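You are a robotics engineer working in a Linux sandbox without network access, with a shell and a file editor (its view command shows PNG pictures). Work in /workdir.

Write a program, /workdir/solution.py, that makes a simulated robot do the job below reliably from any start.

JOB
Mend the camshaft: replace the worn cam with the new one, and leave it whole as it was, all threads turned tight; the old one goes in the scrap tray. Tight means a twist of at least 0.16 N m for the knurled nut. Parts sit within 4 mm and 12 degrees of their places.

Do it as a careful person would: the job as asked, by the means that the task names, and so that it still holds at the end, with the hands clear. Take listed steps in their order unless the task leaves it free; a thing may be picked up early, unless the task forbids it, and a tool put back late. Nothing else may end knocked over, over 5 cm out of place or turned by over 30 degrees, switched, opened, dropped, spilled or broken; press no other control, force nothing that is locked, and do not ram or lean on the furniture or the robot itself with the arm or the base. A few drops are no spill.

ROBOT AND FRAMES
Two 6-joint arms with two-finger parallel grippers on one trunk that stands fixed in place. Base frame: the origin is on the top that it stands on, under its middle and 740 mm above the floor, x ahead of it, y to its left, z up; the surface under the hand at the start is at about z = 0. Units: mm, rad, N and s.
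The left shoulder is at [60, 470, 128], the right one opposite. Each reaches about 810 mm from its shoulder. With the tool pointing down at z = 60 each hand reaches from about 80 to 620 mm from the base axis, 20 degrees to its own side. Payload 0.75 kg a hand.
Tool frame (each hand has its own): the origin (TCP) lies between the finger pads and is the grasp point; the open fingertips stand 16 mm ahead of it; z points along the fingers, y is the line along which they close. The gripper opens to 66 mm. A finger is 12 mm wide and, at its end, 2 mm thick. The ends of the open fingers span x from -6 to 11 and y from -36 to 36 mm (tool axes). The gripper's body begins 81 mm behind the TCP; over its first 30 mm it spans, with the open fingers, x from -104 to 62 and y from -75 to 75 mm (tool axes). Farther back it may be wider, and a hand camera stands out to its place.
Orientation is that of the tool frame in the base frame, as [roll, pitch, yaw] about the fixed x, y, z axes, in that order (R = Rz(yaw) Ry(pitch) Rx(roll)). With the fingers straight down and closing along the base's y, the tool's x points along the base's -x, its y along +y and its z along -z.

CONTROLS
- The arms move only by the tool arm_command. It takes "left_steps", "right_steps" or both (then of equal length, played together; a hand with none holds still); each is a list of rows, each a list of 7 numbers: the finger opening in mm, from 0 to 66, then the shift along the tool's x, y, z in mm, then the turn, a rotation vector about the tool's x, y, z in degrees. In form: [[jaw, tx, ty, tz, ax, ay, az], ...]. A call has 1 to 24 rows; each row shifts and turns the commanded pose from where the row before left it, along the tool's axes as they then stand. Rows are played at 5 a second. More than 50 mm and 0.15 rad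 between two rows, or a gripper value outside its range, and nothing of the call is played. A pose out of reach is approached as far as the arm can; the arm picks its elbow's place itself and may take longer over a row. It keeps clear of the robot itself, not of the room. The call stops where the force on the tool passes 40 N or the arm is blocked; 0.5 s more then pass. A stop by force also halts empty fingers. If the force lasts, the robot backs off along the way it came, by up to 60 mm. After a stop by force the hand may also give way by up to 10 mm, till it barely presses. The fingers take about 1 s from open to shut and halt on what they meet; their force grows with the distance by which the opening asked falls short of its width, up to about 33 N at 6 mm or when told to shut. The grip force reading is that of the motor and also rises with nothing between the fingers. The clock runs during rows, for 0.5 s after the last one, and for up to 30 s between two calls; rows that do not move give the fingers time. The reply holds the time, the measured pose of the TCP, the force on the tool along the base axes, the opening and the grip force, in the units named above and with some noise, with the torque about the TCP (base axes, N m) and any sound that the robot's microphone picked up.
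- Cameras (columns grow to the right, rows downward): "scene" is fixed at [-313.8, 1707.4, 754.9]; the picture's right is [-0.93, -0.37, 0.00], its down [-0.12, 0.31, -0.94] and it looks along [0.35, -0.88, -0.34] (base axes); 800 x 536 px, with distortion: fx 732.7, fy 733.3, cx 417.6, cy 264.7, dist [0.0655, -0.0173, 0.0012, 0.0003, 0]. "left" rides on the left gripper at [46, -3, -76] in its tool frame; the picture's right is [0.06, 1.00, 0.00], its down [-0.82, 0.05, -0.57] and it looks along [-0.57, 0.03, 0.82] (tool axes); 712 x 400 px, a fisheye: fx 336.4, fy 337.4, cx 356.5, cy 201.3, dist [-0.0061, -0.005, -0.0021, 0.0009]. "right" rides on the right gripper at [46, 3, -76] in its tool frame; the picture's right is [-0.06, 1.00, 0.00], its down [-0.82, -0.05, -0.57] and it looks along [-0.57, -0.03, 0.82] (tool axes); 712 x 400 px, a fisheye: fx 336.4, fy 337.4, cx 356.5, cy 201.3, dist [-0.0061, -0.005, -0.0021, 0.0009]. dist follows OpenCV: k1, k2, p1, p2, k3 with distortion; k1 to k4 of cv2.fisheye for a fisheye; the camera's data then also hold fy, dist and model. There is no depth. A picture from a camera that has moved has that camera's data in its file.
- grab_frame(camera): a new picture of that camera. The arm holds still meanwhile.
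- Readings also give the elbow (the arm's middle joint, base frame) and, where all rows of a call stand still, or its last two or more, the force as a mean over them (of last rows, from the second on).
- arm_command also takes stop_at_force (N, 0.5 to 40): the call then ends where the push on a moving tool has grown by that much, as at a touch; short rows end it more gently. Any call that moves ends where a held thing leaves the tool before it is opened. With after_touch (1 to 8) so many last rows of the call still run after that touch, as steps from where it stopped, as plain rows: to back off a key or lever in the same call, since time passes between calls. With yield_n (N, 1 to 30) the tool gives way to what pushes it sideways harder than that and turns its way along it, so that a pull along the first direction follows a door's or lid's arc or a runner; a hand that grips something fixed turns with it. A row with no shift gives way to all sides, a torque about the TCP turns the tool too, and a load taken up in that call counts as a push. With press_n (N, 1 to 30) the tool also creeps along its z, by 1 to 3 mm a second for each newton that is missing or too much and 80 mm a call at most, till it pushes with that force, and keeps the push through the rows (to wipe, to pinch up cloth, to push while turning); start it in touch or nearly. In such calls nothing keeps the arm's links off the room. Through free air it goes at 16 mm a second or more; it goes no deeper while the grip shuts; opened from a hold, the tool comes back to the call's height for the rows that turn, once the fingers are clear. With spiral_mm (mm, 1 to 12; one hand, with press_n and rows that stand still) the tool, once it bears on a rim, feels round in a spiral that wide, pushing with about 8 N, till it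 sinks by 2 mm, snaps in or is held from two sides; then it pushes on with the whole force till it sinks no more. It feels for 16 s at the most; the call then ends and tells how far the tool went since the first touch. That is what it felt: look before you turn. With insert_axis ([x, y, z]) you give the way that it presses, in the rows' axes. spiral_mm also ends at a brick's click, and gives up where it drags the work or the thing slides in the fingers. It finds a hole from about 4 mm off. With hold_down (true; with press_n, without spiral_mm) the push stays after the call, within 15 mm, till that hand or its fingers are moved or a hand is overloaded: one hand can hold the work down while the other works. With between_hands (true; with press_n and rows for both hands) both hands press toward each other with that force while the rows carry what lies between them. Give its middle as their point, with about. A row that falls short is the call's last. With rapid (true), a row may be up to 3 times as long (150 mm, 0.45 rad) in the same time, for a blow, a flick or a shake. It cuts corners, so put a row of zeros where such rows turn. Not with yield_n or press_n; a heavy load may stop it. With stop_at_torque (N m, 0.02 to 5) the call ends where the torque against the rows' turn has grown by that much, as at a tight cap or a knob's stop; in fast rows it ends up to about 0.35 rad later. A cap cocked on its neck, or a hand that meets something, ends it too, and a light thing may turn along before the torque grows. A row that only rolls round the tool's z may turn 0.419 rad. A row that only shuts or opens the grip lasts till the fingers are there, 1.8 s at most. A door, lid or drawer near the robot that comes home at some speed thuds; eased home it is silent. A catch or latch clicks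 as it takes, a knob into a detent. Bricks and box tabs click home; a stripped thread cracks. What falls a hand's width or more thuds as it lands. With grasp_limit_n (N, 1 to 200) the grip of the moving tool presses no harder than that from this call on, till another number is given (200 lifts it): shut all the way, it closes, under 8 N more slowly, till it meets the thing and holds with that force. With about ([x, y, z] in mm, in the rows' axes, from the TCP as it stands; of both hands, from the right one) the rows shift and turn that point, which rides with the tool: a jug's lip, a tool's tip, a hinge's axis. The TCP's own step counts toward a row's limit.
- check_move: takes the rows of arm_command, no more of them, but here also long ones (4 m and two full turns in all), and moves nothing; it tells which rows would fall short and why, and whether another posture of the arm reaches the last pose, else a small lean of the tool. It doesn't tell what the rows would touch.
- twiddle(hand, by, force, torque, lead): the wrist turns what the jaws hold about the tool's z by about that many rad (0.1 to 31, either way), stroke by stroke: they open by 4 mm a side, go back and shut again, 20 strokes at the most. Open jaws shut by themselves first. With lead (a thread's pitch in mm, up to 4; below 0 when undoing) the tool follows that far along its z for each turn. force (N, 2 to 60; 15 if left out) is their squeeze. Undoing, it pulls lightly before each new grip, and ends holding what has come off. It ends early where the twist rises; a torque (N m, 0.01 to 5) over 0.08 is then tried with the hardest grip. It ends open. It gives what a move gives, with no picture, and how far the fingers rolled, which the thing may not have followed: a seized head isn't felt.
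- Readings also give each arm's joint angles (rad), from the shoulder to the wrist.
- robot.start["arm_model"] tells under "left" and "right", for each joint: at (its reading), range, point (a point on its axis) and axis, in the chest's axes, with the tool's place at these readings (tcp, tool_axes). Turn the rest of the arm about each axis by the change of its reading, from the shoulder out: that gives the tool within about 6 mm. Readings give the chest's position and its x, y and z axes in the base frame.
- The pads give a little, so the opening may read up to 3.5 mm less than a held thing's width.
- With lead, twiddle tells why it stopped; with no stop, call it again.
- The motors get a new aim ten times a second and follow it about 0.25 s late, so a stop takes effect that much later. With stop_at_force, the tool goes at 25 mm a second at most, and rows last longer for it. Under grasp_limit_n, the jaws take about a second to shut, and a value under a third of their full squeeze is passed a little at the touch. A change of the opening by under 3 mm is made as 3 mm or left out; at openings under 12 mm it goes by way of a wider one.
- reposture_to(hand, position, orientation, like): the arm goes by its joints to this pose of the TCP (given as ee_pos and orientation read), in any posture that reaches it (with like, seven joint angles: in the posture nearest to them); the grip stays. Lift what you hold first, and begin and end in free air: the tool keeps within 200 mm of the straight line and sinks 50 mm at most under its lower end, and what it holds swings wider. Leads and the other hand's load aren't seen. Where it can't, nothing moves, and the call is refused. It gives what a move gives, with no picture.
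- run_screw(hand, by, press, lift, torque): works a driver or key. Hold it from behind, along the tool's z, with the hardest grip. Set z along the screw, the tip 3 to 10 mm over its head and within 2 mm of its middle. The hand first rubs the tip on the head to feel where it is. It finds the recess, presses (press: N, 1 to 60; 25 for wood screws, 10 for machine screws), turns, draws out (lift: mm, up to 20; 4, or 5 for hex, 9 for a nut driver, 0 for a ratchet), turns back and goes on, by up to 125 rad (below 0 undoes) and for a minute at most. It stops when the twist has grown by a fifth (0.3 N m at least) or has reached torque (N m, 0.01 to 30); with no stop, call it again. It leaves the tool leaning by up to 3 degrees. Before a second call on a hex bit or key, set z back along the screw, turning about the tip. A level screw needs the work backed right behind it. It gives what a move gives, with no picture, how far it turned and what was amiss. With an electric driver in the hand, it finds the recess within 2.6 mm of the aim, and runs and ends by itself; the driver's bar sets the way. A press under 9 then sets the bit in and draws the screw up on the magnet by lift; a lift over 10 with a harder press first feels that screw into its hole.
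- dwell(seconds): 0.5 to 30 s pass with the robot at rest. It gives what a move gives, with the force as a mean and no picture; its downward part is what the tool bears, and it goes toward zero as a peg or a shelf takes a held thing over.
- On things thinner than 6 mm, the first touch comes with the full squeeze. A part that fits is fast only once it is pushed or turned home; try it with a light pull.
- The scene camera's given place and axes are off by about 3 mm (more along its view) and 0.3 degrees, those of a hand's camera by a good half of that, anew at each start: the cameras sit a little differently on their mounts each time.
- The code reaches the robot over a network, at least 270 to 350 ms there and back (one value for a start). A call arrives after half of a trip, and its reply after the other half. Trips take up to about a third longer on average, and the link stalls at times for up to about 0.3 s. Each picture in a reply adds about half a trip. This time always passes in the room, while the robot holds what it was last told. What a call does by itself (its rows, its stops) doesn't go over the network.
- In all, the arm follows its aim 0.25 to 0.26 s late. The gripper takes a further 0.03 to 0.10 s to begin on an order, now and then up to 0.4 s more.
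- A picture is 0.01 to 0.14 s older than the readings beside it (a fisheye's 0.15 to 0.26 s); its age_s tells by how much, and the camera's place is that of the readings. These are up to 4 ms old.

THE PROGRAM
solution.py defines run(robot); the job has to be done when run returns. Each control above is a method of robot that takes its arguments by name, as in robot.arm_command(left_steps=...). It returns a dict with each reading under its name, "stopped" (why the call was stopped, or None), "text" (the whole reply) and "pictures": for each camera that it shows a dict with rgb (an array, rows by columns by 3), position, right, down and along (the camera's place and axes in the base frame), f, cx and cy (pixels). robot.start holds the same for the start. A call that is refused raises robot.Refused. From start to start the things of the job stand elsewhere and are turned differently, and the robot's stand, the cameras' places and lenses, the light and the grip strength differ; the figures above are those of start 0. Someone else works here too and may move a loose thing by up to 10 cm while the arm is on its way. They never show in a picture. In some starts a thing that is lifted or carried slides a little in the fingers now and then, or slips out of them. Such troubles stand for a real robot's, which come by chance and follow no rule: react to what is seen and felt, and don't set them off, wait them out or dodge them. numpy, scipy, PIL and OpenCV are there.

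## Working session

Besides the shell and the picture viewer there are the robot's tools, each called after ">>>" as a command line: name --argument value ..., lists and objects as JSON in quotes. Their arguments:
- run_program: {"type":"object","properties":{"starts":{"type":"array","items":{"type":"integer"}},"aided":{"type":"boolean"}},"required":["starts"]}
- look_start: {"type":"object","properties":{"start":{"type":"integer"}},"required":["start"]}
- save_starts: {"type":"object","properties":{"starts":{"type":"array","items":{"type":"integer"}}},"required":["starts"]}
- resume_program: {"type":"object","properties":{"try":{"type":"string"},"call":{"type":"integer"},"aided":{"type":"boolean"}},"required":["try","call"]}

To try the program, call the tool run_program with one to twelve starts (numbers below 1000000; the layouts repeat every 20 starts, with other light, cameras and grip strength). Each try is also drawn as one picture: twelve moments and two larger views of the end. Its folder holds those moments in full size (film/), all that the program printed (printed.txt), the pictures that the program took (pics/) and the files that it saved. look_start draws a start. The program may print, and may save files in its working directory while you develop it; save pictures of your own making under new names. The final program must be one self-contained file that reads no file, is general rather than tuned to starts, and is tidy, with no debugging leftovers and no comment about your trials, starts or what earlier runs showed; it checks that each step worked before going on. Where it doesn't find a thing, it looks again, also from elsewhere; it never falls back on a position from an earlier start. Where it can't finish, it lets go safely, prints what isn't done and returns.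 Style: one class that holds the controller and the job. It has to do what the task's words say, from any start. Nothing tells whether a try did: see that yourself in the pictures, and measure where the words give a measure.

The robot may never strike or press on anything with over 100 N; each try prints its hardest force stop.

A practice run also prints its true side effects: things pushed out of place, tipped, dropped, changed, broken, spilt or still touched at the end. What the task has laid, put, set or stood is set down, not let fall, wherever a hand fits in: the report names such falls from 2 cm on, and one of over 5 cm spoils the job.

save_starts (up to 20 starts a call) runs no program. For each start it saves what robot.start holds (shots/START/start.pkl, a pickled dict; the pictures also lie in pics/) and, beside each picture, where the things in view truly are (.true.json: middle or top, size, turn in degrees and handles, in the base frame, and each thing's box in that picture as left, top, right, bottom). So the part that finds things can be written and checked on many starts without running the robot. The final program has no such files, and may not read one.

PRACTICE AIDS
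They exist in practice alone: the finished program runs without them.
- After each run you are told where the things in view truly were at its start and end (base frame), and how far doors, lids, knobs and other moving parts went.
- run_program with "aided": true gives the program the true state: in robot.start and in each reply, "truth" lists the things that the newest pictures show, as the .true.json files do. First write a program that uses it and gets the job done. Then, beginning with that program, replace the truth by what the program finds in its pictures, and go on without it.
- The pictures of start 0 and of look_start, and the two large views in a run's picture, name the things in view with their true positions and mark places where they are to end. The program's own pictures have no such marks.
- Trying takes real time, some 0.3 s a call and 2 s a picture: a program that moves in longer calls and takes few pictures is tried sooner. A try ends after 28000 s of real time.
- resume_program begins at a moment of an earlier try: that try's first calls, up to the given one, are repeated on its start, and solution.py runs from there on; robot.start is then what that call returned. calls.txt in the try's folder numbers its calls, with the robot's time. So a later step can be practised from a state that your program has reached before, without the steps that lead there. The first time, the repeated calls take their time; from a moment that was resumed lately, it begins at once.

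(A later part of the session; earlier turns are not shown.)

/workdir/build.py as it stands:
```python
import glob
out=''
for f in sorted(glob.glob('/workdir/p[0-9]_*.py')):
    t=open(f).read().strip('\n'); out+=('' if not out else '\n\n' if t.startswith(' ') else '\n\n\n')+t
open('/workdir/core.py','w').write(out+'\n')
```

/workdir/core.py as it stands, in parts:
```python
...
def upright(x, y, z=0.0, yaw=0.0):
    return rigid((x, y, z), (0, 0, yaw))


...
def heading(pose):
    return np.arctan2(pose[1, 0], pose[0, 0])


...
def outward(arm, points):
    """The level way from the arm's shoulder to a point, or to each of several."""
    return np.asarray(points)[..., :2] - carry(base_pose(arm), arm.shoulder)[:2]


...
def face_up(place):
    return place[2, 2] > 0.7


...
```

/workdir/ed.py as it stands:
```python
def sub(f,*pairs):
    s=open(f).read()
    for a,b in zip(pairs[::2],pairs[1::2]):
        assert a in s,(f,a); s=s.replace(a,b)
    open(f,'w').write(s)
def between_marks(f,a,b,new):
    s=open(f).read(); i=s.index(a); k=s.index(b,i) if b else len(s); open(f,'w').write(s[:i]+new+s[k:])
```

```bash
cd /workdir; cat p7_hand.py; cat t18.py t19.py
```

```text
    # ------------------------------------------------------------ loose parts

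    def search(self, thing):
        """Look for a loose thing round its last place, then all over the table. Gives the view in which it was seen."""
        arms, looks, last = [self.right, self.left], [], thing.place
        areas = [(base_pose(self.left) @ upright(220, 0), 420)]
        if last is not None:
            last = upright(*last[:2, 3], 0, heading(last))
            areas = [(last, 140)] + areas * (thing is not self.tray)
            arms.sort(key=lambda arm: np.linalg.norm(outward(arm, last[:3, 3])))
            # What a hand holds fills the middle of its picture.
            sides = [(10, 170), (10, -170)] if arms[0].load else [(70, 0)]
            looks = [(arms[0], self.viewpoint(last, bearing(arms[0], last[:3, 3]) + turn, back, 230, aside))
                     for turn in (0, 1, -1, 2, -2) for back, aside in sides]
        looks += [(arm, self.station(arm, lookout, yaw)) for yaw in (-1.2, -2.6) for arm in arms for lookout in LOOKOUTS]
        for arm, pose in looks:
            if self.can_look_from(arm, pose):
                self.travel(arm, pose)
                view = self.look(arm)
                for area in areas:
                    if thing is self.tray or not thing.tumbled:
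                        if self.sight([view], thing, *area):
                            return view
                    elif self.sight_tumbled(view, thing, *area) and any(self.examine(hand, thing) for hand in arms):
                        return view
        raise Stuck(f"the {thing.name} cannot be found")

    def find_again(self, arm, part):
        """Find out where a part has got to and how it lies now."""
        part.tumbled, arm.jaw = True, OPEN
        if not self.examine(arm, part):
            self.search(part)

    def best_grip(self, arm, part, grips, least_gap):
        """The grip that leaves the hand the most room where the part lies, or None if none can be had."""
        poses = part.place @ grips
        gaps = np.min([self.clearance(raised(poses, height), opening_for(part), part) for height in (0, 70)], axis=0)
        for index in np.argsort(wrist_turn(arm, poses) + 10 * poses[:, 2, 2] - np.minimum(gaps, 25)):
            if gaps[index] > least_gap and can_work_at(arm, poses[index]):
                return grips[index]
        return None

    def choose_spot(self, arm, taker=None, grip=None):
        """A free place for the held part; if a taker is named, one where that hand can get it by this grip."""
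        part, uses = arm.load, [(arm, invert(arm.grip))] + ([(taker, grip)] if taker else [])
        free = np.argwhere(self.table.bare[::3, ::3, None] > 45) * 3 * CELL - [MAP_REACH, MAP_REACH, 0]
        spots = carry(self.table.place, free)[:, :2]
        for hand, _ in uses:
            spots = spots[abs(np.linalg.norm(outward(hand, spots), axis=1) - 390) < 185]
        for thing in self.things:
            if thing.place is not None:
                spots = spots[np.linalg.norm(spots - thing.place[:2, 3], axis=1) > thing.radius + 60]
        remote = np.linalg.norm(spots + 0.4 * outward(self.left, np.zeros(3)), axis=1)
        nearest = np.argsort(remote)[:300]
        places = np.array([upright(*spot, 0, yaw) @ part.lie for spot in spots[nearest] for yaw in np.radians(np.arange(0, 360, 30))])
        if len(places):
            gaps = np.min([self.clearance(places @ grip) for _, grip in uses], axis=0)
            cost = 0.05 * remote[nearest].repeat(12) + sum(wrist_turn(hand, places @ grip) for hand, grip in uses)
            for index in np.argsort(cost - np.minimum(gaps, 30)):
                if gaps[index] > 8 and all(can_work_at(hand, places[index] @ grip) for hand, grip in uses):
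                    return places[index]
        raise Stuck(f"there is no free place for the {part.name}")

    def shut_on(self, arm, width):
        """Shut the fingers. Tells whether what they find is this wide."""
        self.set_jaw(arm, 0)
        return abs(arm.width + 1.6 - width) < 3

    def grasp(self, arm, part, grip):
        self.relax(arm)
        if not self.shut_on(arm, span(part, grip)):
            if arm.width > 4:
                self.set_jaw(arm, arm.width + 14)
            return False
        any_turn_will_do = grip[2, 2] < -0.99 and face_up(part.place) and not part.lobed
        arm.load, arm.grip, part.place = part, invert(part.grips[0] if any_turn_will_do else grip), None
        return True

    def release(self, arm):
        self.relax(arm)
        part, arm.load = arm.load, None
        part.place = settled(part.lie, self.where(arm) @ arm.grip)
        self.set_jaw(arm, arm.width + 14)

    def move_load(self, arm, place, height, speed=60.0):
        """Take the held part straight to a height over a place. Gives by how much it has stayed above that."""
        self.slide(arm, raised(place, height - place[2, 3]) @ invert(arm.grip), speed)
        return (self.where(arm) @ arm.grip)[2, 3] - height

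    def pick(self, arm, part, grip):
        """Pick a part up if it still lies as it was seen last. Tells whether the hand has it."""
        arm.jaw, planned = OPEN, part.place @ grip
        above = raised(planned, 80) @ rigid((20, 0, 0))
        plain = planned[2, 2] < -0.99 and not part.tumbled and self.can_look_from(arm, above)
        if plain:
            self.travel(arm, above)
        if not (self.sight([self.look(arm)], part, part.place, 30) if plain else self.examine(arm, part)):
            self.find_again(arm, part)
            return False
        goal = part.place @ grip
        if (np.linalg.norm(between(planned, goal).reshape(2, 3), axis=1) > [10, 0.2]).any():
            return False
        if not plain:
            self.travel(arm, raised(goal, 70))
        arm.jaw = opening_for(part)
        self.slide(arm, raised(goal, part.height + 8), 120)
        self.slide(arm, goal, 50)
        held = self.where(arm)[2, 3] < goal[2, 3] + 5 and self.grasp(arm, part, grip)
        self.slide(arm, raised(goal, 40))
        if not held:
            self.find_again(arm, part)
        return held

    def lay(self, arm, place):
        """Lower the held part onto a place and let go. If it meets something on the way, it is lifted again."""
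        fingertips = carry(place @ invert(arm.grip), FINGER[0])[:, 2].min()
        lowest = place[2, 3] + max(underside(arm.load, place) - fingertips, 0)
        self.move_load(arm, place, lowest + 12, 120)
        rests = self.move_load(arm, place, lowest - 1, 40) < 7
        if rests:
            self.release(arm)
        self.slide(arm, raised(self.where(arm), 45), 100)
        return rests

    def set_down(self, arm, taker=None, grip=None):
        """Put the held part on a free spot of the table."""
        for _ in range(5):
            place = self.choose_spot(arm, taker, grip)
            self.travel(arm, raised(place, 100) @ invert(arm.grip))
            view, spot = self.look(arm), place @ invert(arm.load.lie)
            pixels = project(view, carry(self.world_in(view) @ spot, np.vstack([ring(r, 0) for r in (8, 20, 32, 40)])))
            covered = sample(((view.shades["table"] < 0.3) * view.clear).astype(np.float32), pixels).mean()
            if covered < 0.1 and self.lay(arm, place):
                return
            row, column = self.cells_at(spot[:3, 3]).astype(int)
            self.table.bare[max(row - 10, 0):row + 11, max(column - 10, 0):column + 11] = 0
        raise Stuck(f"the {arm.load.name} could not be set down")

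    def choose_grip(self, arm, part, grips):
        """The hand and grip by which to pick a part up next, and whether that is more than a way to shift it."""
        hands = (self.left, self.right)
        if face_up(part.place):
            options = [(arm, grips, True)]
        else:
            options = [(hand, tipping_grips(part, part.place), True) for hand in hands]
        options += [(hand, grips_on(part, part.place, tilts), False) for tilts in (TILTS[:1], TILTS[1:]) for hand in hands]
        for least_gap, (hand, choice, wanted) in itertools.product((5, 1.5), options):
            grip = self.best_grip(hand, part, choice, least_gap)
            if grip is not None:
                return hand, grip, wanted
        raise Stuck(f"neither hand can get at the {part.name}")

    def fetch(self, arm, part, grips):
        """Get a loose part into a hand by one of these grips. If it lies badly for that, it is shifted or tipped over first."""
        for _ in range(16):
            hand, grip, wanted = self.choose_grip(arm, part, grips)
            if not self.pick(hand, part, grip):
                continue
            if face_up(part.lie):
                if wanted:
                    return
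                self.set_down(hand, arm, grips[0])
            elif wanted:
                part.lie = tipped(part, part.lie, grip)
                self.set_down(hand)
                self.find_again(hand, part)
            else:
                self.set_down(hand, hand, tipping_grips(part, part.lie)[0])
        raise Stuck(f"the {part.name} could not be picked up")

    def put_in_tray(self, arm):
        for _ in range(4):
            self.search(self.tray)
            places = np.array([upright(*self.tray.place[:2, 3], TRAY_FLOOR, yaw) for yaw in np.radians(np.arange(0, 360, 10))])
            poses = places @ invert(arm.grip)
            order = np.argsort(wrist_turn(arm, poses) - self.clearance(poses, 2 * arm.load.radius + 12))
            index = next((index for index in order if can_work_at(arm, poses[index])), None)
            if index is None:
                raise Stuck("the scrap tray is out of reach")
            self.travel(arm, raised(poses[index], 70))
            if self.lay(arm, places[index]):
                return
        raise Stuck("the worn cam could not be put in the scrap tray")

import glob,re,sys,pickle,time
from dbg import *
from harness import restore
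import harness
from multiprocessing import Pool
def pathgap(j,arm,stops):
    path = np.array([tool_pose(arm, joints) for leg in zip(stops, stops[1:]) for joints in np.linspace(*leg, 40)]); g=j.clearance(path); return g.min(),g[0],g[-1]
def job(run):
    L=pickle.load(open(f'runs/{run}/log.pkl','rb')); txt=open(f'runs/{run}/out.txt').read(); out=[]; rng=np.random.default_rng(2)
    class R: start=L[0][2]
    harness.first_start=lambda run:L[0][2]
    mm=re.search(r'#(\d+) \S+ +renew',txt); n=0; T=0
    for k in range(8):
        j=restore(CamshaftRepair,R,run,int(mm.group(1))); part=j.new
        a=rng.uniform(0,6.3); d=rng.uniform(30,100)*(k>0); part.place=upright(d*np.cos(a),d*np.sin(a))@part.place; at=carry(invert(j.stand.place),part.place[:3,3])[:2].round()
        if j.gaps(carry(part.place,part.hull[::6]),part).min()<8 or j.floor_at(part.place): continue
        try:
            G=shaft_grips(part,part.seat); hand,grip,wanted=j.choose_grip(j.left,part,G); P=part.place@grip
            hand.joints=reaching(hand,j.station(hand,REST,-0.5)); plain=P[2,2]<-0.99 and j.can_look_from(hand,raised(P,80)@rigid((20,0,0)))
            legs=[raised(P,80)@rigid((20,0,0))] if plain else list(itertools.islice(j.close_viewpoints(hand,upright(*part.place[:2,3])),2))+[raised(P,70)]
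            res=[]; t=time.time()
            for goal in legs: s=j.route(hand,goal); res.append(pathgap(j,hand,s)); hand.joints=reaching(hand,goal)
            hand.joints=joints_for(hand,raised(P,40)); hand.load,hand.grip,part.place=part,invert(grip),None
            goal=raised(part.seat,185-part.seat[2,3])@grip if wanted else raised(j.choose_spot(hand,j.left,G[0]),100)@grip
            s=j.route(hand,goal); res.append(pathgap(j,hand,s)); n+=1; T=max(T,time.time()-t)
            if min(r[0] for r in res)<10: out.append('%s at %s %s plain %s: %s'%(run,at,hand.hand,plain,np.round(res).tolist()))
        except Stuck as e: out.append('%s at %s: %s'%(run,at,e))
    return out,n,T
runs=[r.split('/')[1] for r in sorted(glob.glob('runs/03[789]_*/log.pkl'))]
N=0;TT=0
with Pool(2) as P:
    for o,n,T in P.imap(job,runs):
        N+=n; TT=max(T,TT)
        if o: print('\n'.join(o))
print(N,TT)
import re
from dbg import *
from harness import restore
import harness,pickle
for run,at in (('037_start4908',(74,-89)),('037_start4302',(78,-70)),('039_start6508',(152,-88))):
    L=pickle.load(open(f'runs/{run}/log.pkl','rb')); txt=open(f'runs/{run}/out.txt').read()
    class R: start=L[0][2]
    harness.first_start=lambda run:L[0][2]
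    j=restore(CamshaftRepair,R,run,int(re.search(r'#(\d+) \S+ +renew',txt).group(1))); part=j.new
    part.place[:2,3]=carry(j.stand.place,(*at,0))[:2]
    G=shaft_grips(part,part.seat); hand,grip,wanted=j.choose_grip(j.left,part,G); P=part.place@grip
    hand.joints=joints_for(hand,raised(P,40)); hand.load,hand.grip,part.place=part,invert(grip),None
    goal=raised(part.seat,185-part.seat[2,3])@grip if wanted else raised(j.choose_spot(hand,j.left,G[0]),100)@grip
    s=j.route(hand,goal); print(run,wanted,np.array(s)); B=invert(j.stand.place)
    for leg in zip(s,s[1:]):
        for q in np.linspace(*leg,9):
            T=tool_pose(hand,q); pts=carry(T,hand_points(66)); g=j.gaps(pts); i=g.argmin(); print((B@T)[:3,3].round(),round(np.degrees(heading(T))),round(g[i]),carry(B,pts[i]).round(),hand_points(66)[i].round())
```

```bash
cd /workdir; cat p1_geom.py p2_arms.py
```

```text
import itertools
from types import SimpleNamespace as Record

import cv2
import numpy as np
from scipy import ndimage
from scipy.spatial.transform import Rotation

OPEN = 66.0
TIP = 16.0
# The middle of the pads lies this far along the tool's x.
PAD_MIDDLE = 2.5
OVERTURNED = np.diag([-1.0, 1, -1, 1])


# ---------------------------------------------------------------- geometry

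def rigid(shift=(0, 0, 0), turn=(0, 0, 0)):
    """The 4x4 pose with this shift and rotation vector."""
    pose = np.eye(4)
    pose[:3, :3] = cv2.Rodrigues(np.array(turn, float))[0]
    pose[:3, 3] = shift
    return pose


def framed(origin, axes):
    """The 4x4 pose with this origin and these three axes."""
    return rigid(origin, Rotation.from_matrix(np.transpose(axes)).as_rotvec())


def upright(x, y, z=0.0, yaw=0.0):
    return rigid((x, y, z), (0, 0, yaw))


def invert(pose):
    back = np.eye(4)
    back[:3, :3] = pose[:3, :3].T
    back[:3, 3] = -pose[:3, 3] @ pose[:3, :3]
    return back


def between(first, second):
    """The shift and rotation vector that lead from one pose to another, in the axes of the first."""
    step = invert(first) @ second
    return np.r_[step[:3, 3], Rotation.from_matrix(step[:3, :3]).as_rotvec()]


def stepped(pose, step):
    return pose @ rigid(step[:3], step[3:])


def carry(pose, points):
    return np.asarray(points, float) @ pose[:3, :3].T + pose[:3, 3]


def raised(pose, height):
    return rigid((0, 0, height)) @ pose


def levelled(pose):
    return upright(*pose[:3, 3], heading(pose))


def wrap(angle):
    return (angle + np.pi) % (2 * np.pi) - np.pi


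def heading(pose):
    return np.arctan2(pose[1, 0], pose[0, 0])


def pointing_down(point, yaw):
    """The tool at this point, fingers straight down, its camera looking toward the given direction."""
    return upright(*point, yaw) @ OVERTURNED


def forward(arm, joints, jacobian=False):
    """The tool's pose, by the arm's own model, at these joint angles."""
    pose, lines = np.eye(4), []
    for axis, point, angle in zip(arm.axes, arm.points, joints - arm.rest):
        lines.append((pose[:3, :3] @ axis, carry(pose, point)))
        step = rigid(turn=axis * angle)
        step[:3, 3] = point - step[:3, :3] @ point
        pose = pose @ step
    pose = pose @ arm.tool
    if not jacobian:
        return pose
    axes, points = np.array(lines).transpose(1, 0, 2)
    return pose, np.c_[np.cross(axes, pose[:3, 3] - points), axes].T


def inverse(arm, goal, joints):
    """The joint angles near the given ones that put the tool at the goal, or None."""
    joints = np.array(joints, float)
    for _ in range(40):
        pose, jacobian = forward(arm, joints, True)
        miss = (between(pose, goal).reshape(2, 3) @ pose[:3, :3].T).ravel()
        if np.abs(miss[:3]).max() < 0.01 and np.abs(miss[3:]).max() < 1e-4:
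            return joints
        step = np.linalg.lstsq(jacobian, miss, rcond=None)[0]
        joints += step * min(1.0, 0.4 / np.abs(step).max())
    return None


# ---------------------------------------------------------------- the arms

# How far each joint trails its command: by friction, by weight, and over how short a way back the friction turns round.
FRICTION = np.array([2.5, 11.0, 8.0, 2.0, 3.6, 3.8]) * 1e-3
SAG = np.array([0.0, -14.0, -7.5, 0.0, 0.0, 0.0]) * 1e-3
REVERSAL = np.array([2.0, 6.0, 6.0, 4.0, 6.0, 5.0]) * 1e-3
# What is unknown about an arm: its joint zeros, its camera's mount, its foot, and where it sees the housing.
ZEROS, MOUNT, FOOT, HOUSING = slice(0, 6), slice(6, 12), slice(12, 15), slice(15, 18)
SPREAD = np.r_[[0.015] * 3, [0.04] * 3, [1.5] * 3, [0.004] * 3, [3.0] * 3, 15, 15, 0.15]
# What those errors leave unexplained in a sighting.
PLAY = np.diag([0.25] * 3 + [0.002] * 3) ** 2


def base_pose(arm, errors=None):
    """The robot's base in the housing's frame, which is the frame of all true poses."""
    errors = arm.errors if errors is None else errors
    x, y, yaw = errors[HOUSING]
    return invert(upright(x, y, 0, yaw)) @ rigid(errors[FOOT])


def tool_pose(arm, joints, errors=None):
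    """Where the tool truly is at these joint readings."""
    errors = arm.errors if errors is None else errors
    return base_pose(arm, errors) @ forward(arm, joints + errors[ZEROS])


def mount_pose(arm, errors):
    return stepped(arm.mount, errors[MOUNT])


def camera_pose(arm, joints, errors=None):
    errors = arm.errors if errors is None else errors
    return tool_pose(arm, joints, errors) @ mount_pose(arm, errors)


def outward(arm, points):
    """The level way from the arm's shoulder to a point, or to each of several."""
    return np.asarray(points)[..., :2] - carry(base_pose(arm), arm.shoulder)[:2]


def bearing(arm, point):
    return np.arctan2(*outward(arm, point)[::-1])


def joints_for(arm, goal, near=None):
    """The joint readings at which the tool truly is at the goal, or None if that is out of easy reach."""
    goal = invert(base_pose(arm)) @ goal
    behind_the_post = goal[0, 3] < arm.shoulder[0] and goal[1, 3] * arm.side < 0
    if behind_the_post:
        return None
    if near is None:
        out = goal[:2, 3] - arm.shoulder[:2]
        near = np.array([np.arctan2(out[1], out[0]) * arm.axes[0, 2], 0.2, 1.4, 0, np.pi - 1.6, 0])
        near[5] = between(forward(arm, near), goal)[5] * arm.axes[5] @ arm.tool[:3, 2]
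    joints = inverse(arm, goal, near)
    if joints is None:
        return None
    joints -= arm.errors[ZEROS]
    return joints if ((joints > arm.limits[:, 0]) & (joints < arm.limits[:, 1])).all() else None


def reaching(arm, goal, most_lean=0.6):
    """Joint readings for the tool at the goal, leaning outward no more than it has to; None if it can't."""
    across = bearing(arm, goal[:3, 3]) - np.pi / 2
    for lean in np.arange(0, most_lean + 0.01, 0.05):
        leaning = rigid(turn=(lean * np.cos(across), lean * np.sin(across), 0)) @ goal
        leaning[:3, 3] = goal[:3, 3]
        joints = joints_for(arm, leaning)
        if joints is not None and joints[2] > arm.limits[2, 0] + 0.1:
            return joints
    return None


def drawn_in(arm, joints, share):
    """Joint readings for the tool as it is at the given ones, but nearer to the shoulder by this share; or None."""
    pose = tool_pose(arm, joints)
    return reaching(arm, upright(*(-share * outward(arm, pose[:3, 3]))) @ pose)


def can_work_at(arm, pose):
    """Whether the hand reaches this pose, and a little above it, with room to spare in its joints."""
    postures = [joints_for(arm, raised(pose, height)) for height in (0, 45)]
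    return all(joints is not None and joints[2] > arm.limits[2, 0] + 0.15 and joints[4] > 0.35 and abs(joints[5]) < 2.75
               for joints in postures)


def wrist_turn(arm, poses):
    """For each pose of the tool, how far its camera looks away from straight ahead of the shoulder."""
    out = outward(arm, poses[:, :3, 3])
    return abs(wrap(np.arctan2(-poses[:, 1, 0], -poses[:, 0, 0]) - np.arctan2(out[:, 1], out[:, 0])))


def burden(arm, joints):
    """The share of its usual sag and friction that each joint has in this posture."""
    return np.array([1, np.linalg.norm(forward(arm, joints)[:2, 3] - arm.shoulder[:2]) / 400, 1, 1, 1, 1])


def eased(rows):
    """Shares of a way, one a row, that start and end gently and otherwise keep the pace of so many rows."""
    weights = np.r_[0.5, np.ones(max(int(np.ceil(rows - 1.3)), 0)), 0.55, 0.25]
    return np.cumsum(weights) / weights.sum()


def assume_housing(arm, x, y, yaw):
    """Start the arm's estimate of where the housing stands in the base frame."""
    arm.prior[HOUSING] = arm.errors[HOUSING] = x, y, yaw


def loosen(arm, share):
    """Allow for the housing having moved since it was last seen, by this share of the first doubt about its place."""
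    leeway = np.zeros(len(SPREAD))
    leeway[HOUSING] = share * SPREAD[HOUSING]
    arm.covariance = arm.covariance + np.diag(leeway ** 2)
    arm.prior, arm.prior_covariance, arm.sightings = arm.errors.copy(), arm.covariance, []


def foresee(arm, joints):
    """Where the arm's camera should see the housing at these joint readings (with none: its own tool).

    Gives that pose and how it moves with each of the arm's errors.
    """
    pose, *nudged = [invert(mount_pose(arm, errors) if joints is None else camera_pose(arm, joints, errors))
                     for errors in (arm.errors, *(arm.errors + np.diag(SPREAD * 1e-4)))]
    return pose, np.transpose([between(pose, other) for other in nudged]) / (SPREAD * 1e-4)


def expect(arm, joints=None):
    """The foreseen pose and its covariance."""
    pose, slopes = foresee(arm, joints)
    return pose, slopes @ arm.covariance @ slopes.T + PLAY


def calibrate(arm, fit, joints=None):
    """Take in one more sighting and estimate the arm's errors anew from all of them."""
    doubt = np.linalg.inv(fit.knowledge + np.linalg.inv(PLAY) * 1e-6) + PLAY
    arm.sightings = arm.sightings + [(joints, fit.pose, np.linalg.inv(doubt))]
    for turn in range(3):
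        knowledge = np.linalg.inv(arm.prior_covariance)
        pull = knowledge @ (arm.prior - arm.errors)
        for joints, seen, weight in arm.sightings:
            pose, slopes = foresee(arm, joints)
            miss = between(pose, seen)
            trust = 1 / (1 + miss @ weight @ miss / 16) if turn else 1.0
            knowledge += trust * slopes.T @ weight @ slopes
            pull += trust * slopes.T @ weight @ miss
        arm.covariance = np.linalg.inv(knowledge)
        arm.errors = arm.errors + arm.covariance @ pull
```

```bash
cd /workdir; cat p6_see.py p9_job.py
```

```text
    # ------------------------------------------------------------ seeing

    def look(self, arm):
        picture = self.robot.grab_frame(camera=arm.hand)["pictures"][arm.hand]
        tool = invert(mount_pose(arm, arm.errors))
        view = make_view(picture, tool, arm.width)
        given = framed(picture["position"], [picture["right"], picture["down"], picture["along"]])
        joints = inverse(arm, given @ invert(arm.mount), arm.joints)
        view.arm, view.joints = arm, arm.joints if joints is None else joints
        if arm.load:
            if arm.grip[2, 2] < -0.97:
                self.sight_load(view)
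            cover(view, carry(tool @ arm.grip, [arm.load.rim, arm.load.rim + arm.load.height * UP]), 5)
        return view

    @staticmethod
    def world_in(view):
        return invert(camera_pose(view.arm, view.joints))

    @staticmethod
    def sight_fingers(view):
        """Learn from the open fingers how the camera sits on the hand."""
        fit = fit_edges(unmasked(view), finger_outline, *expect(view.arm), reaches=(14, 8, 4, 2))
        if fit.share > 0.7:
            calibrate(view.arm, fit)

    def sight_housing(self, view):
        """Learn from the housing where the hand truly is. Tells whether it was seen; past a held part, a little of it will do."""
        fit = fit_thing(view, self.housing, *expect(view.arm, view.joints))
        seen = fit.sure or view.arm.load is not None and fit.share > 0.5 and fit.good > 30
        if seen:
            calibrate(view.arm, fit, view.joints)
        return seen

    def discover_housing(self, views, yaw):
        """Search views for the housing, with nothing known but perhaps its yaw. Tells whether two of them agree on it."""
        arm, finds = views[0].arm, []
        before = arm.sightings, arm.errors.copy(), arm.covariance
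        for view in views:
            for _, guess in guesses(view, self.world_in(view) @ base_pose(arm), self.housing, upright(280, 0), 280, 3):
                for turn in heading(guess) + np.array([0, 0.7, -0.7]) if yaw is None else [yaw]:
                    assume_housing(arm, *guess[:2, 3], turn)
                    fit = fit_thing(view, self.housing, *expect(arm, view.joints))
                    finds.append((fit.good * fit.sure, view, arm.errors[HOUSING].copy()))
        _, clearest, assumed = max(finds, key=lambda find: find[0])
        assume_housing(arm, *assumed)
        if sum(self.sight_housing(view) for view in sorted(views, key=lambda view: view is not clearest)) > 1:
            return True
        arm.sightings, arm.errors, arm.covariance = before
        return False

    def sight_load(self, view):
        """Learn how the held part sits in the fingers."""
        arm = view.arm
        mount = mount_pose(arm, arm.errors)
        square = OVERTURNED @ levelled(OVERTURNED @ arm.grip)
        spread = spread_about(square, [3, 1.5, 2.5, 0.01, 0.04, 0.1])
        starts = [np.r_[square[0, :3] * shift, 0, 0, 0] for shift in (0, -3, 3, -6, 6)]
        fit = fit_thing(unmasked(view), arm.load, invert(mount) @ square, spread, starts)
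        if fit.share > 0.45:
            arm.grip = mount @ fit.pose

    def taken(self, place, thing):
        """Whether another thing of the same kind is known to be at this place."""
        return any(other is not thing and other.kind == thing.kind and other.place is not None
                   and np.linalg.norm((place - other.place)[:3, 3]) < 15 for other in self.things)

    def sight(self, views, thing, near, extent):
        """Search views for a loose thing within so far of a place, and note where it is. Tells whether it was seen."""
        fits = []
        for view in views:
            world = self.world_in(view)
            likely = [guess for score, guess in guesses(view, world, thing, levelled(near), extent) if score > 0.35]
            if thing is self.tray:
                likely += [guess @ upright(0, 0, 0, np.pi / 2) for guess in likely]
            for guess in likely + [levelled(near)]:
                fit = fit_thing(view, thing, world @ guess, np.diag([4, 4, 3, 0.01, 0.01, 0.15]) ** 2, [np.zeros(6)])
                fit.place = levelled(invert(world) @ fit.pose)
                if fit.sure and abs(fit.place[2, 3] - near[2, 3]) < 12 and not self.taken(fit.place, thing):
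                    fits.append(fit)
        if fits:
            thing.place = max(fits, key=lambda fit: fit.good * fit.share).place
        return bool(fits)

    def sight_anywhere(self, views, thing):
        return self.sight(views, thing, base_pose(self.left) @ upright(220, 0), 420)

    def make_out(self, views, part, spots):
        """Note at which of these spots a part lies, and in which way. Tells whether it was seen."""
        worlds = [self.world_in(view) for view in views]
        fits = [fit_lie(views, worlds, part, lie, spot) for spot in spots for lie in (part.lies if part.tumbled else part.lies[:1])]
        fits = [fit for fit in fits
                if fit.sure and not self.taken(fit.place, part) and self.gaps(middle(part, fit.place)[None], part)[0] > 0]
        if fits:
            best = max(fits, key=lambda fit: fit.score)
            part.place, part.lie = best.place, best.lie
        return bool(fits)

    def sight_tumbled(self, view, part, near, extent):
        """Search a view for a part that may lie in any way, on the table or on top of the housing."""
        world, spots = self.world_in(view), []
        for middle, reach in ((near, extent), (upright(10, 0, DIAL_HEIGHT), 75)):
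            spots += [guess[:3, 3] for score, guess in guesses(view, world, part, middle, reach, 3)
                      if score > 0.15 and abs(self.floor_at(guess) - middle[2, 3]) < 10]
        return self.make_out([view], part, spots)

    def can_look_from(self, arm, pose):
        return reaching(arm, pose, 0.3) is not None and self.clearance(pose)[0] > 10

    def close_viewpoints(self, arm, spot):
        """For each side from which a spot can be seen, the closest pose to look from."""
        for turn in (0, 1.2, -1.2, 2.2, -2.2, 0.6, -0.6):
            for back, height in ((45, 100), (45, 170), (100, 130), (45, 235), (100, 235)):
                pose = self.viewpoint(spot, bearing(arm, spot[:3, 3]) + turn, back, spot[2, 3] + height)
                eye = (pose @ arm.mount)[:3, 3]
                if self.can_look_from(arm, pose) and unhidden(eye, carry(spot, ring(10, 10, 6)), self.housing.boxes).all():
                    yield pose
                    break

    def examine(self, arm, part):
        """Look at a part closely from two sides. Tells whether it is there."""
        spot, views = upright(*middle(part, part.place)[:2], self.floor_at(part.place)), []
        for pose in itertools.islice(self.close_viewpoints(arm, spot), 2):
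            self.travel(arm, pose)
            views.append(self.look(arm))
        seen = bool(views) and self.make_out(views, part, [spot[:3, 3]])
        part.tumbled &= not (seen and face_up(part.place))
        return seen

    @staticmethod
    def viewpoint(place, yaw, back, height, aside=0.0):
        """A pose from which the hand's camera looks down on a place."""
        return pointing_down((*place[:2, 3], height), yaw) @ rigid((back, aside, 0))

    def survey(self, arm, yaw=None):
        """Find the housing with this hand and look at it from several sides. Gives the views that were taken."""
        views = []
        for lookout in LOOKOUTS:
            self.swing(arm, reaching(arm, self.station(arm, lookout, -np.pi / 2)))
            if not views:
                self.sight_fingers(self.look(arm))
            views.append(self.look(arm))
            if len(views) > 2 and self.discover_housing(views, yaw):
                break
        else:
            raise Stuck("the camshaft unit was not found")
        for turn, back in ((0, 40), (1.5, 40), (-1.5, 40)) if arm is self.left else ((0.5, 150), (-0.5, 150)):
            joints = reaching(arm, self.viewpoint(np.eye(4), bearing(arm, np.zeros(3)) + turn, back, 290))
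            if joints is not None and self.swing(arm, joints):
                views.append(self.look(arm))
                self.sight_housing(views[-1])
        return views

    def map_table(self, views):
        """Note how far each spot lies from anything but bare table, and from anything large ahead of the robot, which may be tall."""
        line = np.arange(-MAP_REACH, MAP_REACH + 1, CELL)
        cells = np.stack([*np.meshgrid(line, line, indexing="ij"), np.zeros((len(line),) * 2)], -1)
        bare = np.zeros(cells.shape[:2], bool)
        for view in views:
            world = self.world_in(view)
            steep = np.linalg.norm(cells - invert(world)[:3, 3], axis=2) < 2.2 * invert(world)[2, 3]
            bare |= steep & (sample(view.shades["table"] * view.clear, project(view, carry(world, cells))) > 0.6)
        bare = ndimage.binary_closing(ndimage.binary_opening(bare))
        self.stand.place = base_pose(self.left)
        unknown = ~bare & (carry(invert(self.stand.place), cells)[..., 0] > 0)
        known = [(self.housing, FLANGE), (self.tray, TRAY), (self.new, self.new.boxes[0]), *((self.stand, box) for box in STAND)]
        for thing, box in known:
            if thing.place is not None:
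                unknown &= gap_to_box(carry(invert(thing.place), cells), box) > 15
        large = ndimage.distance_transform_edt(unknown) >= 7
        self.table.bare = ndimage.distance_transform_edt(bare) * CELL
        self.table.room = np.maximum(ndimage.distance_transform_edt(~large) - 7, 0).astype(np.float32) * CELL

    def shift_frame(self, old_errors):
        """The frame has moved with the housing: give all that has stayed behind its place in the new frame."""
        shift = levelled(self.where(self.left) @ invert(tool_pose(self.left, self.left.joints, old_errors)))
        for thing in (*self.things, self.table):
            if thing is self.table or thing.place is not None and not on_shaft(thing):
                thing.place = shift @ thing.place
        x, y, yaw = self.right.errors[HOUSING]
        housing = upright(x, y, 0, yaw) @ invert(shift)
        assume_housing(self.right, *housing[:2, 3], heading(housing))

    def get_bearings(self):
        views = []
        for arm in (self.right, self.left):
            self.anchor(arm)
            self.swing(arm, reaching(arm, self.station(arm, REST, -0.5)))
        views += self.survey(self.right)
        self.swing(self.right, reaching(self.right, self.station(self.right, REST, -0.5)))
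        views += self.survey(self.left, self.right.errors[HOUSING][2])
        self.busy = self.left
        missing = [thing for thing in (self.tray, self.new) if not self.sight_anywhere(views, thing)]
        self.map_table(views)
        for thing in missing:
            self.search(thing)
            self.map_table(views)
    # ------------------------------------------------------------ the steps

    def locate(self, part):
        """Find a part that has left the fingers: on the shaft, or anywhere else."""
        left_at = part.place
        if np.hypot(*left_at[:2, 3]) > 30 or not (self.sight_on_shaft(part) or self.feel_on_shaft(part)):
            part.place, part.tumbled = left_at, True
            self.search(part)

    def park(self, part):
        if on_shaft(part):
            self.take_off(part)
            self.set_down(self.left)

    def in_tray(self, part):
        return gap_to_box(carry(invert(self.tray.place), part.place[:3, 3] + UP), TRAY) == 0

    def scrap(self, part):
        if on_shaft(part):
            self.take_off(part)
            self.set_down(self.left, self.right, part.grips[0])
        for _ in range(4):
            if self.in_tray(part):
                return
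            self.fetch(self.right, part, part.grips)
            self.put_in_tray(self.right)
            view = self.search(self.tray)
            if max(score for score, _ in guesses(view, self.world_in(view), part, self.tray.place, 45)) < 0.35:
                self.locate(part)
        raise Stuck(f"the {part.name} does not stay in the scrap tray")

    def renew(self, cam):
        cam.seat, cam.noted = self.worn.seat, True
        self.mount(cam)

    def mount(self, part):
        for _ in range(4):
            if on_shaft(part):
                miss = between(part.seat, part.place)
                if abs(miss[2]) < 7 and (abs(miss[5]) < 0.4 or not part.lobed):
                    part.place = part.seat
                    return
                self.park(part)
            self.fetch(self.left, part, shaft_grips(part, part.seat))
            self.put_on(part)
            self.locate(part)
        raise Stuck(f"the {part.name} does not stay on its seat")

    def fasten(self, nut):
        for _ in range(3):
            self.mount(nut)
            self.reach_down_shaft(nut)
            if self.do_up_nut():
                return self.leave_shaft()
            self.leave_shaft()
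            self.park(nut)
        raise Stuck("the nut jams before it is down")

    def persist(self, step, part):
        """Do a step with a part; whenever the part slips out of the fingers, find it and take the step up again."""
        for _ in range(6):
            try:
                return step(part)
            except Dropped:
                self.set_jaw(self.busy, OPEN)
                self.locate(part)
        raise Stuck(f"the {part.name} keeps slipping out of the fingers")

    def let_go(self):
        """Leave whatever is held in a safe place, and take the hands away."""
        arm = self.busy
        if arm is None:
            return
        over_shaft = np.hypot(*self.where(arm)[:2, 3]) < 15 and self.where(arm)[2, 3] < STUD_TOP + TIP + 5
        if arm.load and not over_shaft:
            try:
                self.set_down(arm)
            except Dropped:
                pass
        arm.load = None
        self.set_jaw(arm, OPEN)
        if over_shaft:
            self.leave_shaft()
        self.retire(arm)

    def run(self):
        removals = [(self.park, part, "take off the") for part in (self.nut, *self.upper_parts)]
        mountings = [(self.mount, part, "put back the") for part in self.upper_parts[::-1]]
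        to_do = [*removals, (self.scrap, self.worn, "scrap the"), (self.renew, self.new, "fit the"),
                 *mountings, (self.fasten, self.nut, "tighten the")]
        try:
            self.get_bearings()
            while to_do:
                self.persist(*to_do[0][:2])
                to_do.pop(0)
        except (Stuck, self.robot.Refused) as trouble:
            print(f"Stopped: {trouble}. Not done: " + ", ".join(f"{words} {part.name}" for _, part, words in to_do) + ".")
        try:
            self.let_go()
        except (Stuck, self.robot.Refused) as trouble:
            print(f"The hands could not be taken away: {trouble}.")


def run(robot):
    CamshaftRepair(robot).run()
```

```bash
cd /workdir; cat p8_shaft.py
```

```text
    # ------------------------------------------------------------ the shaft

    def find_housing_again(self):
        """Search the table for the housing. A held part is in the camera's way, so it is set down and has to be fetched anew."""
        arm, held, old_errors = self.left, self.left.load, self.left.errors.copy()
        if held:
            self.set_down(arm)
        arm.jaw = OPEN
        self.travel(arm, self.station(arm, LOOKOUTS[0], -np.pi / 2))
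        loosen(arm, 1)
        self.survey(arm)
        self.shift_frame(old_errors)
        if held:
            raise Dropped

    def face_shaft(self, pose):
        """Take the left hand to a pose over the shaft and make sure of the housing's place from there. Gives the view."""
        arm = self.left
        for _ in range(2):
            for shift, leeway in (((0, 0, 0), 0.04), ((25, 0, -20), 0.2), ((40, 130, -60), 0.5), ((40, -130, -60), 0.5)):
                if not any(shift) or self.can_look_from(arm, pose @ rigid(shift)):
                    self.travel(arm, pose @ rigid(shift))
                    view, old_errors = self.look(arm), arm.errors.copy()
                    loosen(arm, leeway)
                    if self.sight_housing(view):
                        self.shift_frame(old_errors)
                        return view
            self.find_housing_again()
        raise Stuck("the camshaft unit cannot be made out")

    def reach_down_shaft(self, part):
        """Bring the open fingers round the topmost part. Gives the grip."""
        arm, place = self.left, upright(0, 0, part.place[2, 3], heading(part.place))
        grip = shaft_grips(part, place)[0]
        arm.jaw, above = OPEN, raised(place @ grip, ABOVE_STUD - place[2, 3])
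        self.face_shaft(raised(above, 10) @ rigid((25, 0, 0)))
        self.slide(arm, above)
        # Round a spacer the fingers open so little that they cannot get beside the cam under it.
        arm.jaw = min(2 * part.radius + (20 if part.lobed else 10), OPEN)
        self.slide(arm, raised(place @ grip, 14), 100)
        self.slide(arm, place @ grip, 40)
        return grip

    def leave_shaft(self):
        here = self.where(self.left)
        self.slide(self.left, raised(here, ABOVE_STUD + TIP - here[2, 3]), 100)

    def sight_on_shaft(self, part):
        """Look for a part on its seat or caught on the shaft's shoulder, and note how it sits. Tells whether it was seen."""
        self.left.jaw, seated = OPEN, upright(0, 0, part.seat[2, 3], heading(part.place))
        for yaw in (0, 0.6, -0.6):
            view = self.face_shaft(self.viewpoint(np.eye(4), yaw, 25, ABOVE_STUD + 20))
            if part.lobed:
                cover(view, carry(self.world_in(view), [ring(8, seated[2, 3] + part.height), ring(6, STUD_TOP)]), 1)
            for near in (seated, raised(seated, HEX_TOP - seated[2, 3])):
                if self.sight([view], part, near, 0) and on_shaft(part):
                    return True
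        part.place = seated
        return False

    def feel_on_shaft(self, part):
        there = self.grasp(self.left, part, self.reach_down_shaft(part))
        if there:
            self.release(self.left)
        self.leave_shaft()
        return there

    def note_angle(self, cam):
        """Note in which of the six ways the topmost cam sits on the shaft: that is how it belongs."""
        if not self.sight_on_shaft(cam):
            raise Stuck(f"the {cam.name} is not seen on the shaft")
        cam.seat = cam.place = upright(0, 0, cam.seat[2, 3], np.pi / 3 * round(heading(cam.place) / (np.pi / 3)))
        cam.noted = True

    def take_off(self, part):
        arm = self.left
        if part is self.nut:
            return self.undo_nut()
        if part.lobed and not part.noted:
            self.note_angle(part)
        for _ in range(4):
            place = part.place
            if self.grasp(arm, part, self.reach_down_shaft(part)):
                if self.move_load(arm, upright(0, 0, 0, heading(place)), ABOVE_STUD, 50) > -10:
                    return
                self.release(arm)
            self.leave_shaft()
        raise Stuck(f"the {part.name} does not come off the shaft")

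    def thread_on(self, place, rim):
        """Lower the held part past a rim, feeling for the hole if it meets that rim. Tells whether it got past."""
        def past():
            return (self.where(self.left) @ self.left.grip)[2, 3] < rim - 6

        if not past():
            self.move_load(self.left, place, rim - 10, 25)
        if not past():
            self.command(self.left, [np.zeros(6)] * 3, press_n=6, spiral_mm=5)
        return past()

    def put_on(self, part):
        """Put the held part on the shaft: a cam or spacer on its seat, the nut on the start of its thread."""
        arm, seat = self.left, part.seat[2, 3]
        for twist in (0, 0, 0.06, -0.06, 0.12, -0.12):
            place = part.seat @ upright(0, 0, 0, twist)
            self.face_shaft(raised(place, ABOVE_STUD - 5 - seat) @ invert(arm.grip))
            self.move_load(arm, place, STUD_TOP + 4)
            seated = self.thread_on(place, STUD_TOP)
            if part is not self.nut:
                seated = seated and self.thread_on(place, HEX_TOP) and self.move_load(arm, place, seat - 1, 40) < 5
            if seated:
                self.release(arm)
                return self.leave_shaft()
            self.move_load(arm, place, ABOVE_STUD, 50)
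        raise Stuck(f"the {part.name} does not go onto the shaft")

    # ------------------------------------------------------------ the nut

    def roll(self, reading, pace=0.41, sink=0.0, **options):
        """Turn the left hand, by so much a row, till the wrist has this reading: if shut, about the middle of its pads."""
        angle, pivot = reading - self.left.joints[5], 0 if self.left.jaw else PAD_MIDDLE
        rows = max(int(np.ceil(abs(angle) / pace)), 1)
        turned = rigid((pivot, 0, sink / rows), (0, 0, -angle / rows)) @ rigid((-pivot, 0, 0))
        return self.command(self.left, [between(np.eye(4), turned)] * rows, **options)

    def regrip_nut(self, reading):
        """Let go of the nut, wind the wrist to this reading and grip the nut again."""
        arm, nut = self.left, self.nut
        for _ in range(3):
            self.set_jaw(arm, 2 * nut.radius + 14)
            self.roll(reading)
            here = self.where(arm)
            goal = upright(0, 0, nut.place[2, 3], heading(here) + np.pi) @ nut.grips[0]
            miss = between(here, goal)
            if np.hypot(*miss[:2]) > 1 or abs(miss[2]) > 1.5:
                self.slide(arm, goal, 20)
                self.relax(arm)
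            if self.shut_on(arm, 2 * nut.radius):
                return
        raise Dropped

    def wind_nut(self, reading, **options):
        """Turn the gripped nut, and keep count of its height. Tells whether it turned freely all the way."""
        before = self.left.joints[5]
        free = self.roll(reading, **options)
        height = self.nut.place[2, 3] + PITCH * (self.left.joints[5] - before) / (2 * np.pi)
        self.nut.place = upright(0, 0, np.clip(height, NUT_SEAT, NUT_START))
        return free

    def undo_nut(self):
        arm, nut = self.left, self.nut
        self.reach_down_shaft(nut)
        for _ in range(14):
            self.regrip_nut(-STROKE / 2)
            self.wind_nut(STROKE / 2)
            if nut.place[2, 3] >= NUT_START:
                here = self.where(arm)
                self.slide(arm, raised(here, 10), 30)
                if self.where(arm)[2, 3] > here[2, 3] + 4.5:
                    arm.load, arm.grip, nut.place = nut, invert(nut.grips[0]), None
                    self.slide(arm, raised(here, ABOVE_STUD - NUT_START))
                    return
                self.slide(arm, here, 30)
        raise Stuck("the nut does not come off")

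    def pull_tight(self):
        """Turn the snug nut on in small steps. Tells whether the twist became enough."""
        arm = self.left
        for _ in range(10):
            if arm.joints[5] < -STROKE / 2:
                break
            self.roll(arm.joints[5] - 0.05)
            if self.reply["left_torque"][2] >= TIGHT:
                return True
        return False

    def do_up_nut(self):
        """Run the nut down its thread till it proves tight under two grips in a row. Tells whether it got all the way down."""
        proofs = 0
        for _ in range(16):
            self.regrip_nut(STROKE / 2)
            pace = 0.14 if self.nut.place[2, 3] < NUT_SEAT + 2.6 else 0.41
            snug = proofs or not self.wind_nut(-STROKE / 2, pace=pace, sink=1.5, stop_at_torque=SNUG)
            proofs = proofs + 1 if snug and self.pull_tight() else 0
            if proofs == 2:
                self.set_jaw(self.left, OPEN)
                return self.nut.place[2, 3] < NUT_SEAT + 1.6
        raise Stuck("the nut does not become tight")
```

```bash
cd /workdir; python3 - <<'E'
from ed import *
sub('p7_hand.py','''        hands = (self.left, self.right)
        if face_up(part.place):''','''        hands = self.nearer_first(part.place)
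        if face_up(part.place):''',
'''        arms, looks, last = [self.right, self.left], [], thing.place''','''        arms, looks, last = [self.right, self.left], [], thing.place''',
'''            last = upright(*last[:2, 3], 0, heading(last))
            areas = [(last, 140)] + areas * (thing is not self.tray)
            arms.sort(key=lambda arm: np.linalg.norm(outward(arm, last[:3, 3])))
''','''            arms, last = self.nearer_first(last), upright(*last[:2, 3], 0, heading(last))
            areas = [(last, 140)] + areas * (thing is not self.tray)
''',
'''    def search(self, thing):''','''    def nearer_first(self, place):
        return sorted((self.left, self.right), key=lambda arm: np.linalg.norm(outward(arm, place[:3, 3])))

    def search(self, thing):''')
E
python3 build.py; grep -n "quiet" trace.py | head -3; time python3 t18.py
```

```text
10:def trace(j,only=None,quiet=('where','take_in','read_pose','world_in','clearance','station','viewpoint','route','follow','command','swing','describe','best_grip','anchor','sight_anywhere','run','persist','shut_on','in_tray','wind_nut','cells_at','floor_at','gaps','can_look_from','pressing','close_viewpoints','relax','play','taken','shift_frame')):
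41:        if not name.startswith('_') and name not in quiet and (only is None or name in only): setattr(j,name,wrapm(name,getattr(j,name)))
038_start5312 at [ 81. -26.]: neither hand can get at the new cam
039_start6712 at [ 77. -25.]: neither hand can get at the new cam
039_start6712 at [ 82. -22.]: neither hand can get at the new cam
242 3.696650505065918
real	1m9.151s
user	2m14.009s
sys	0m2.195s
```

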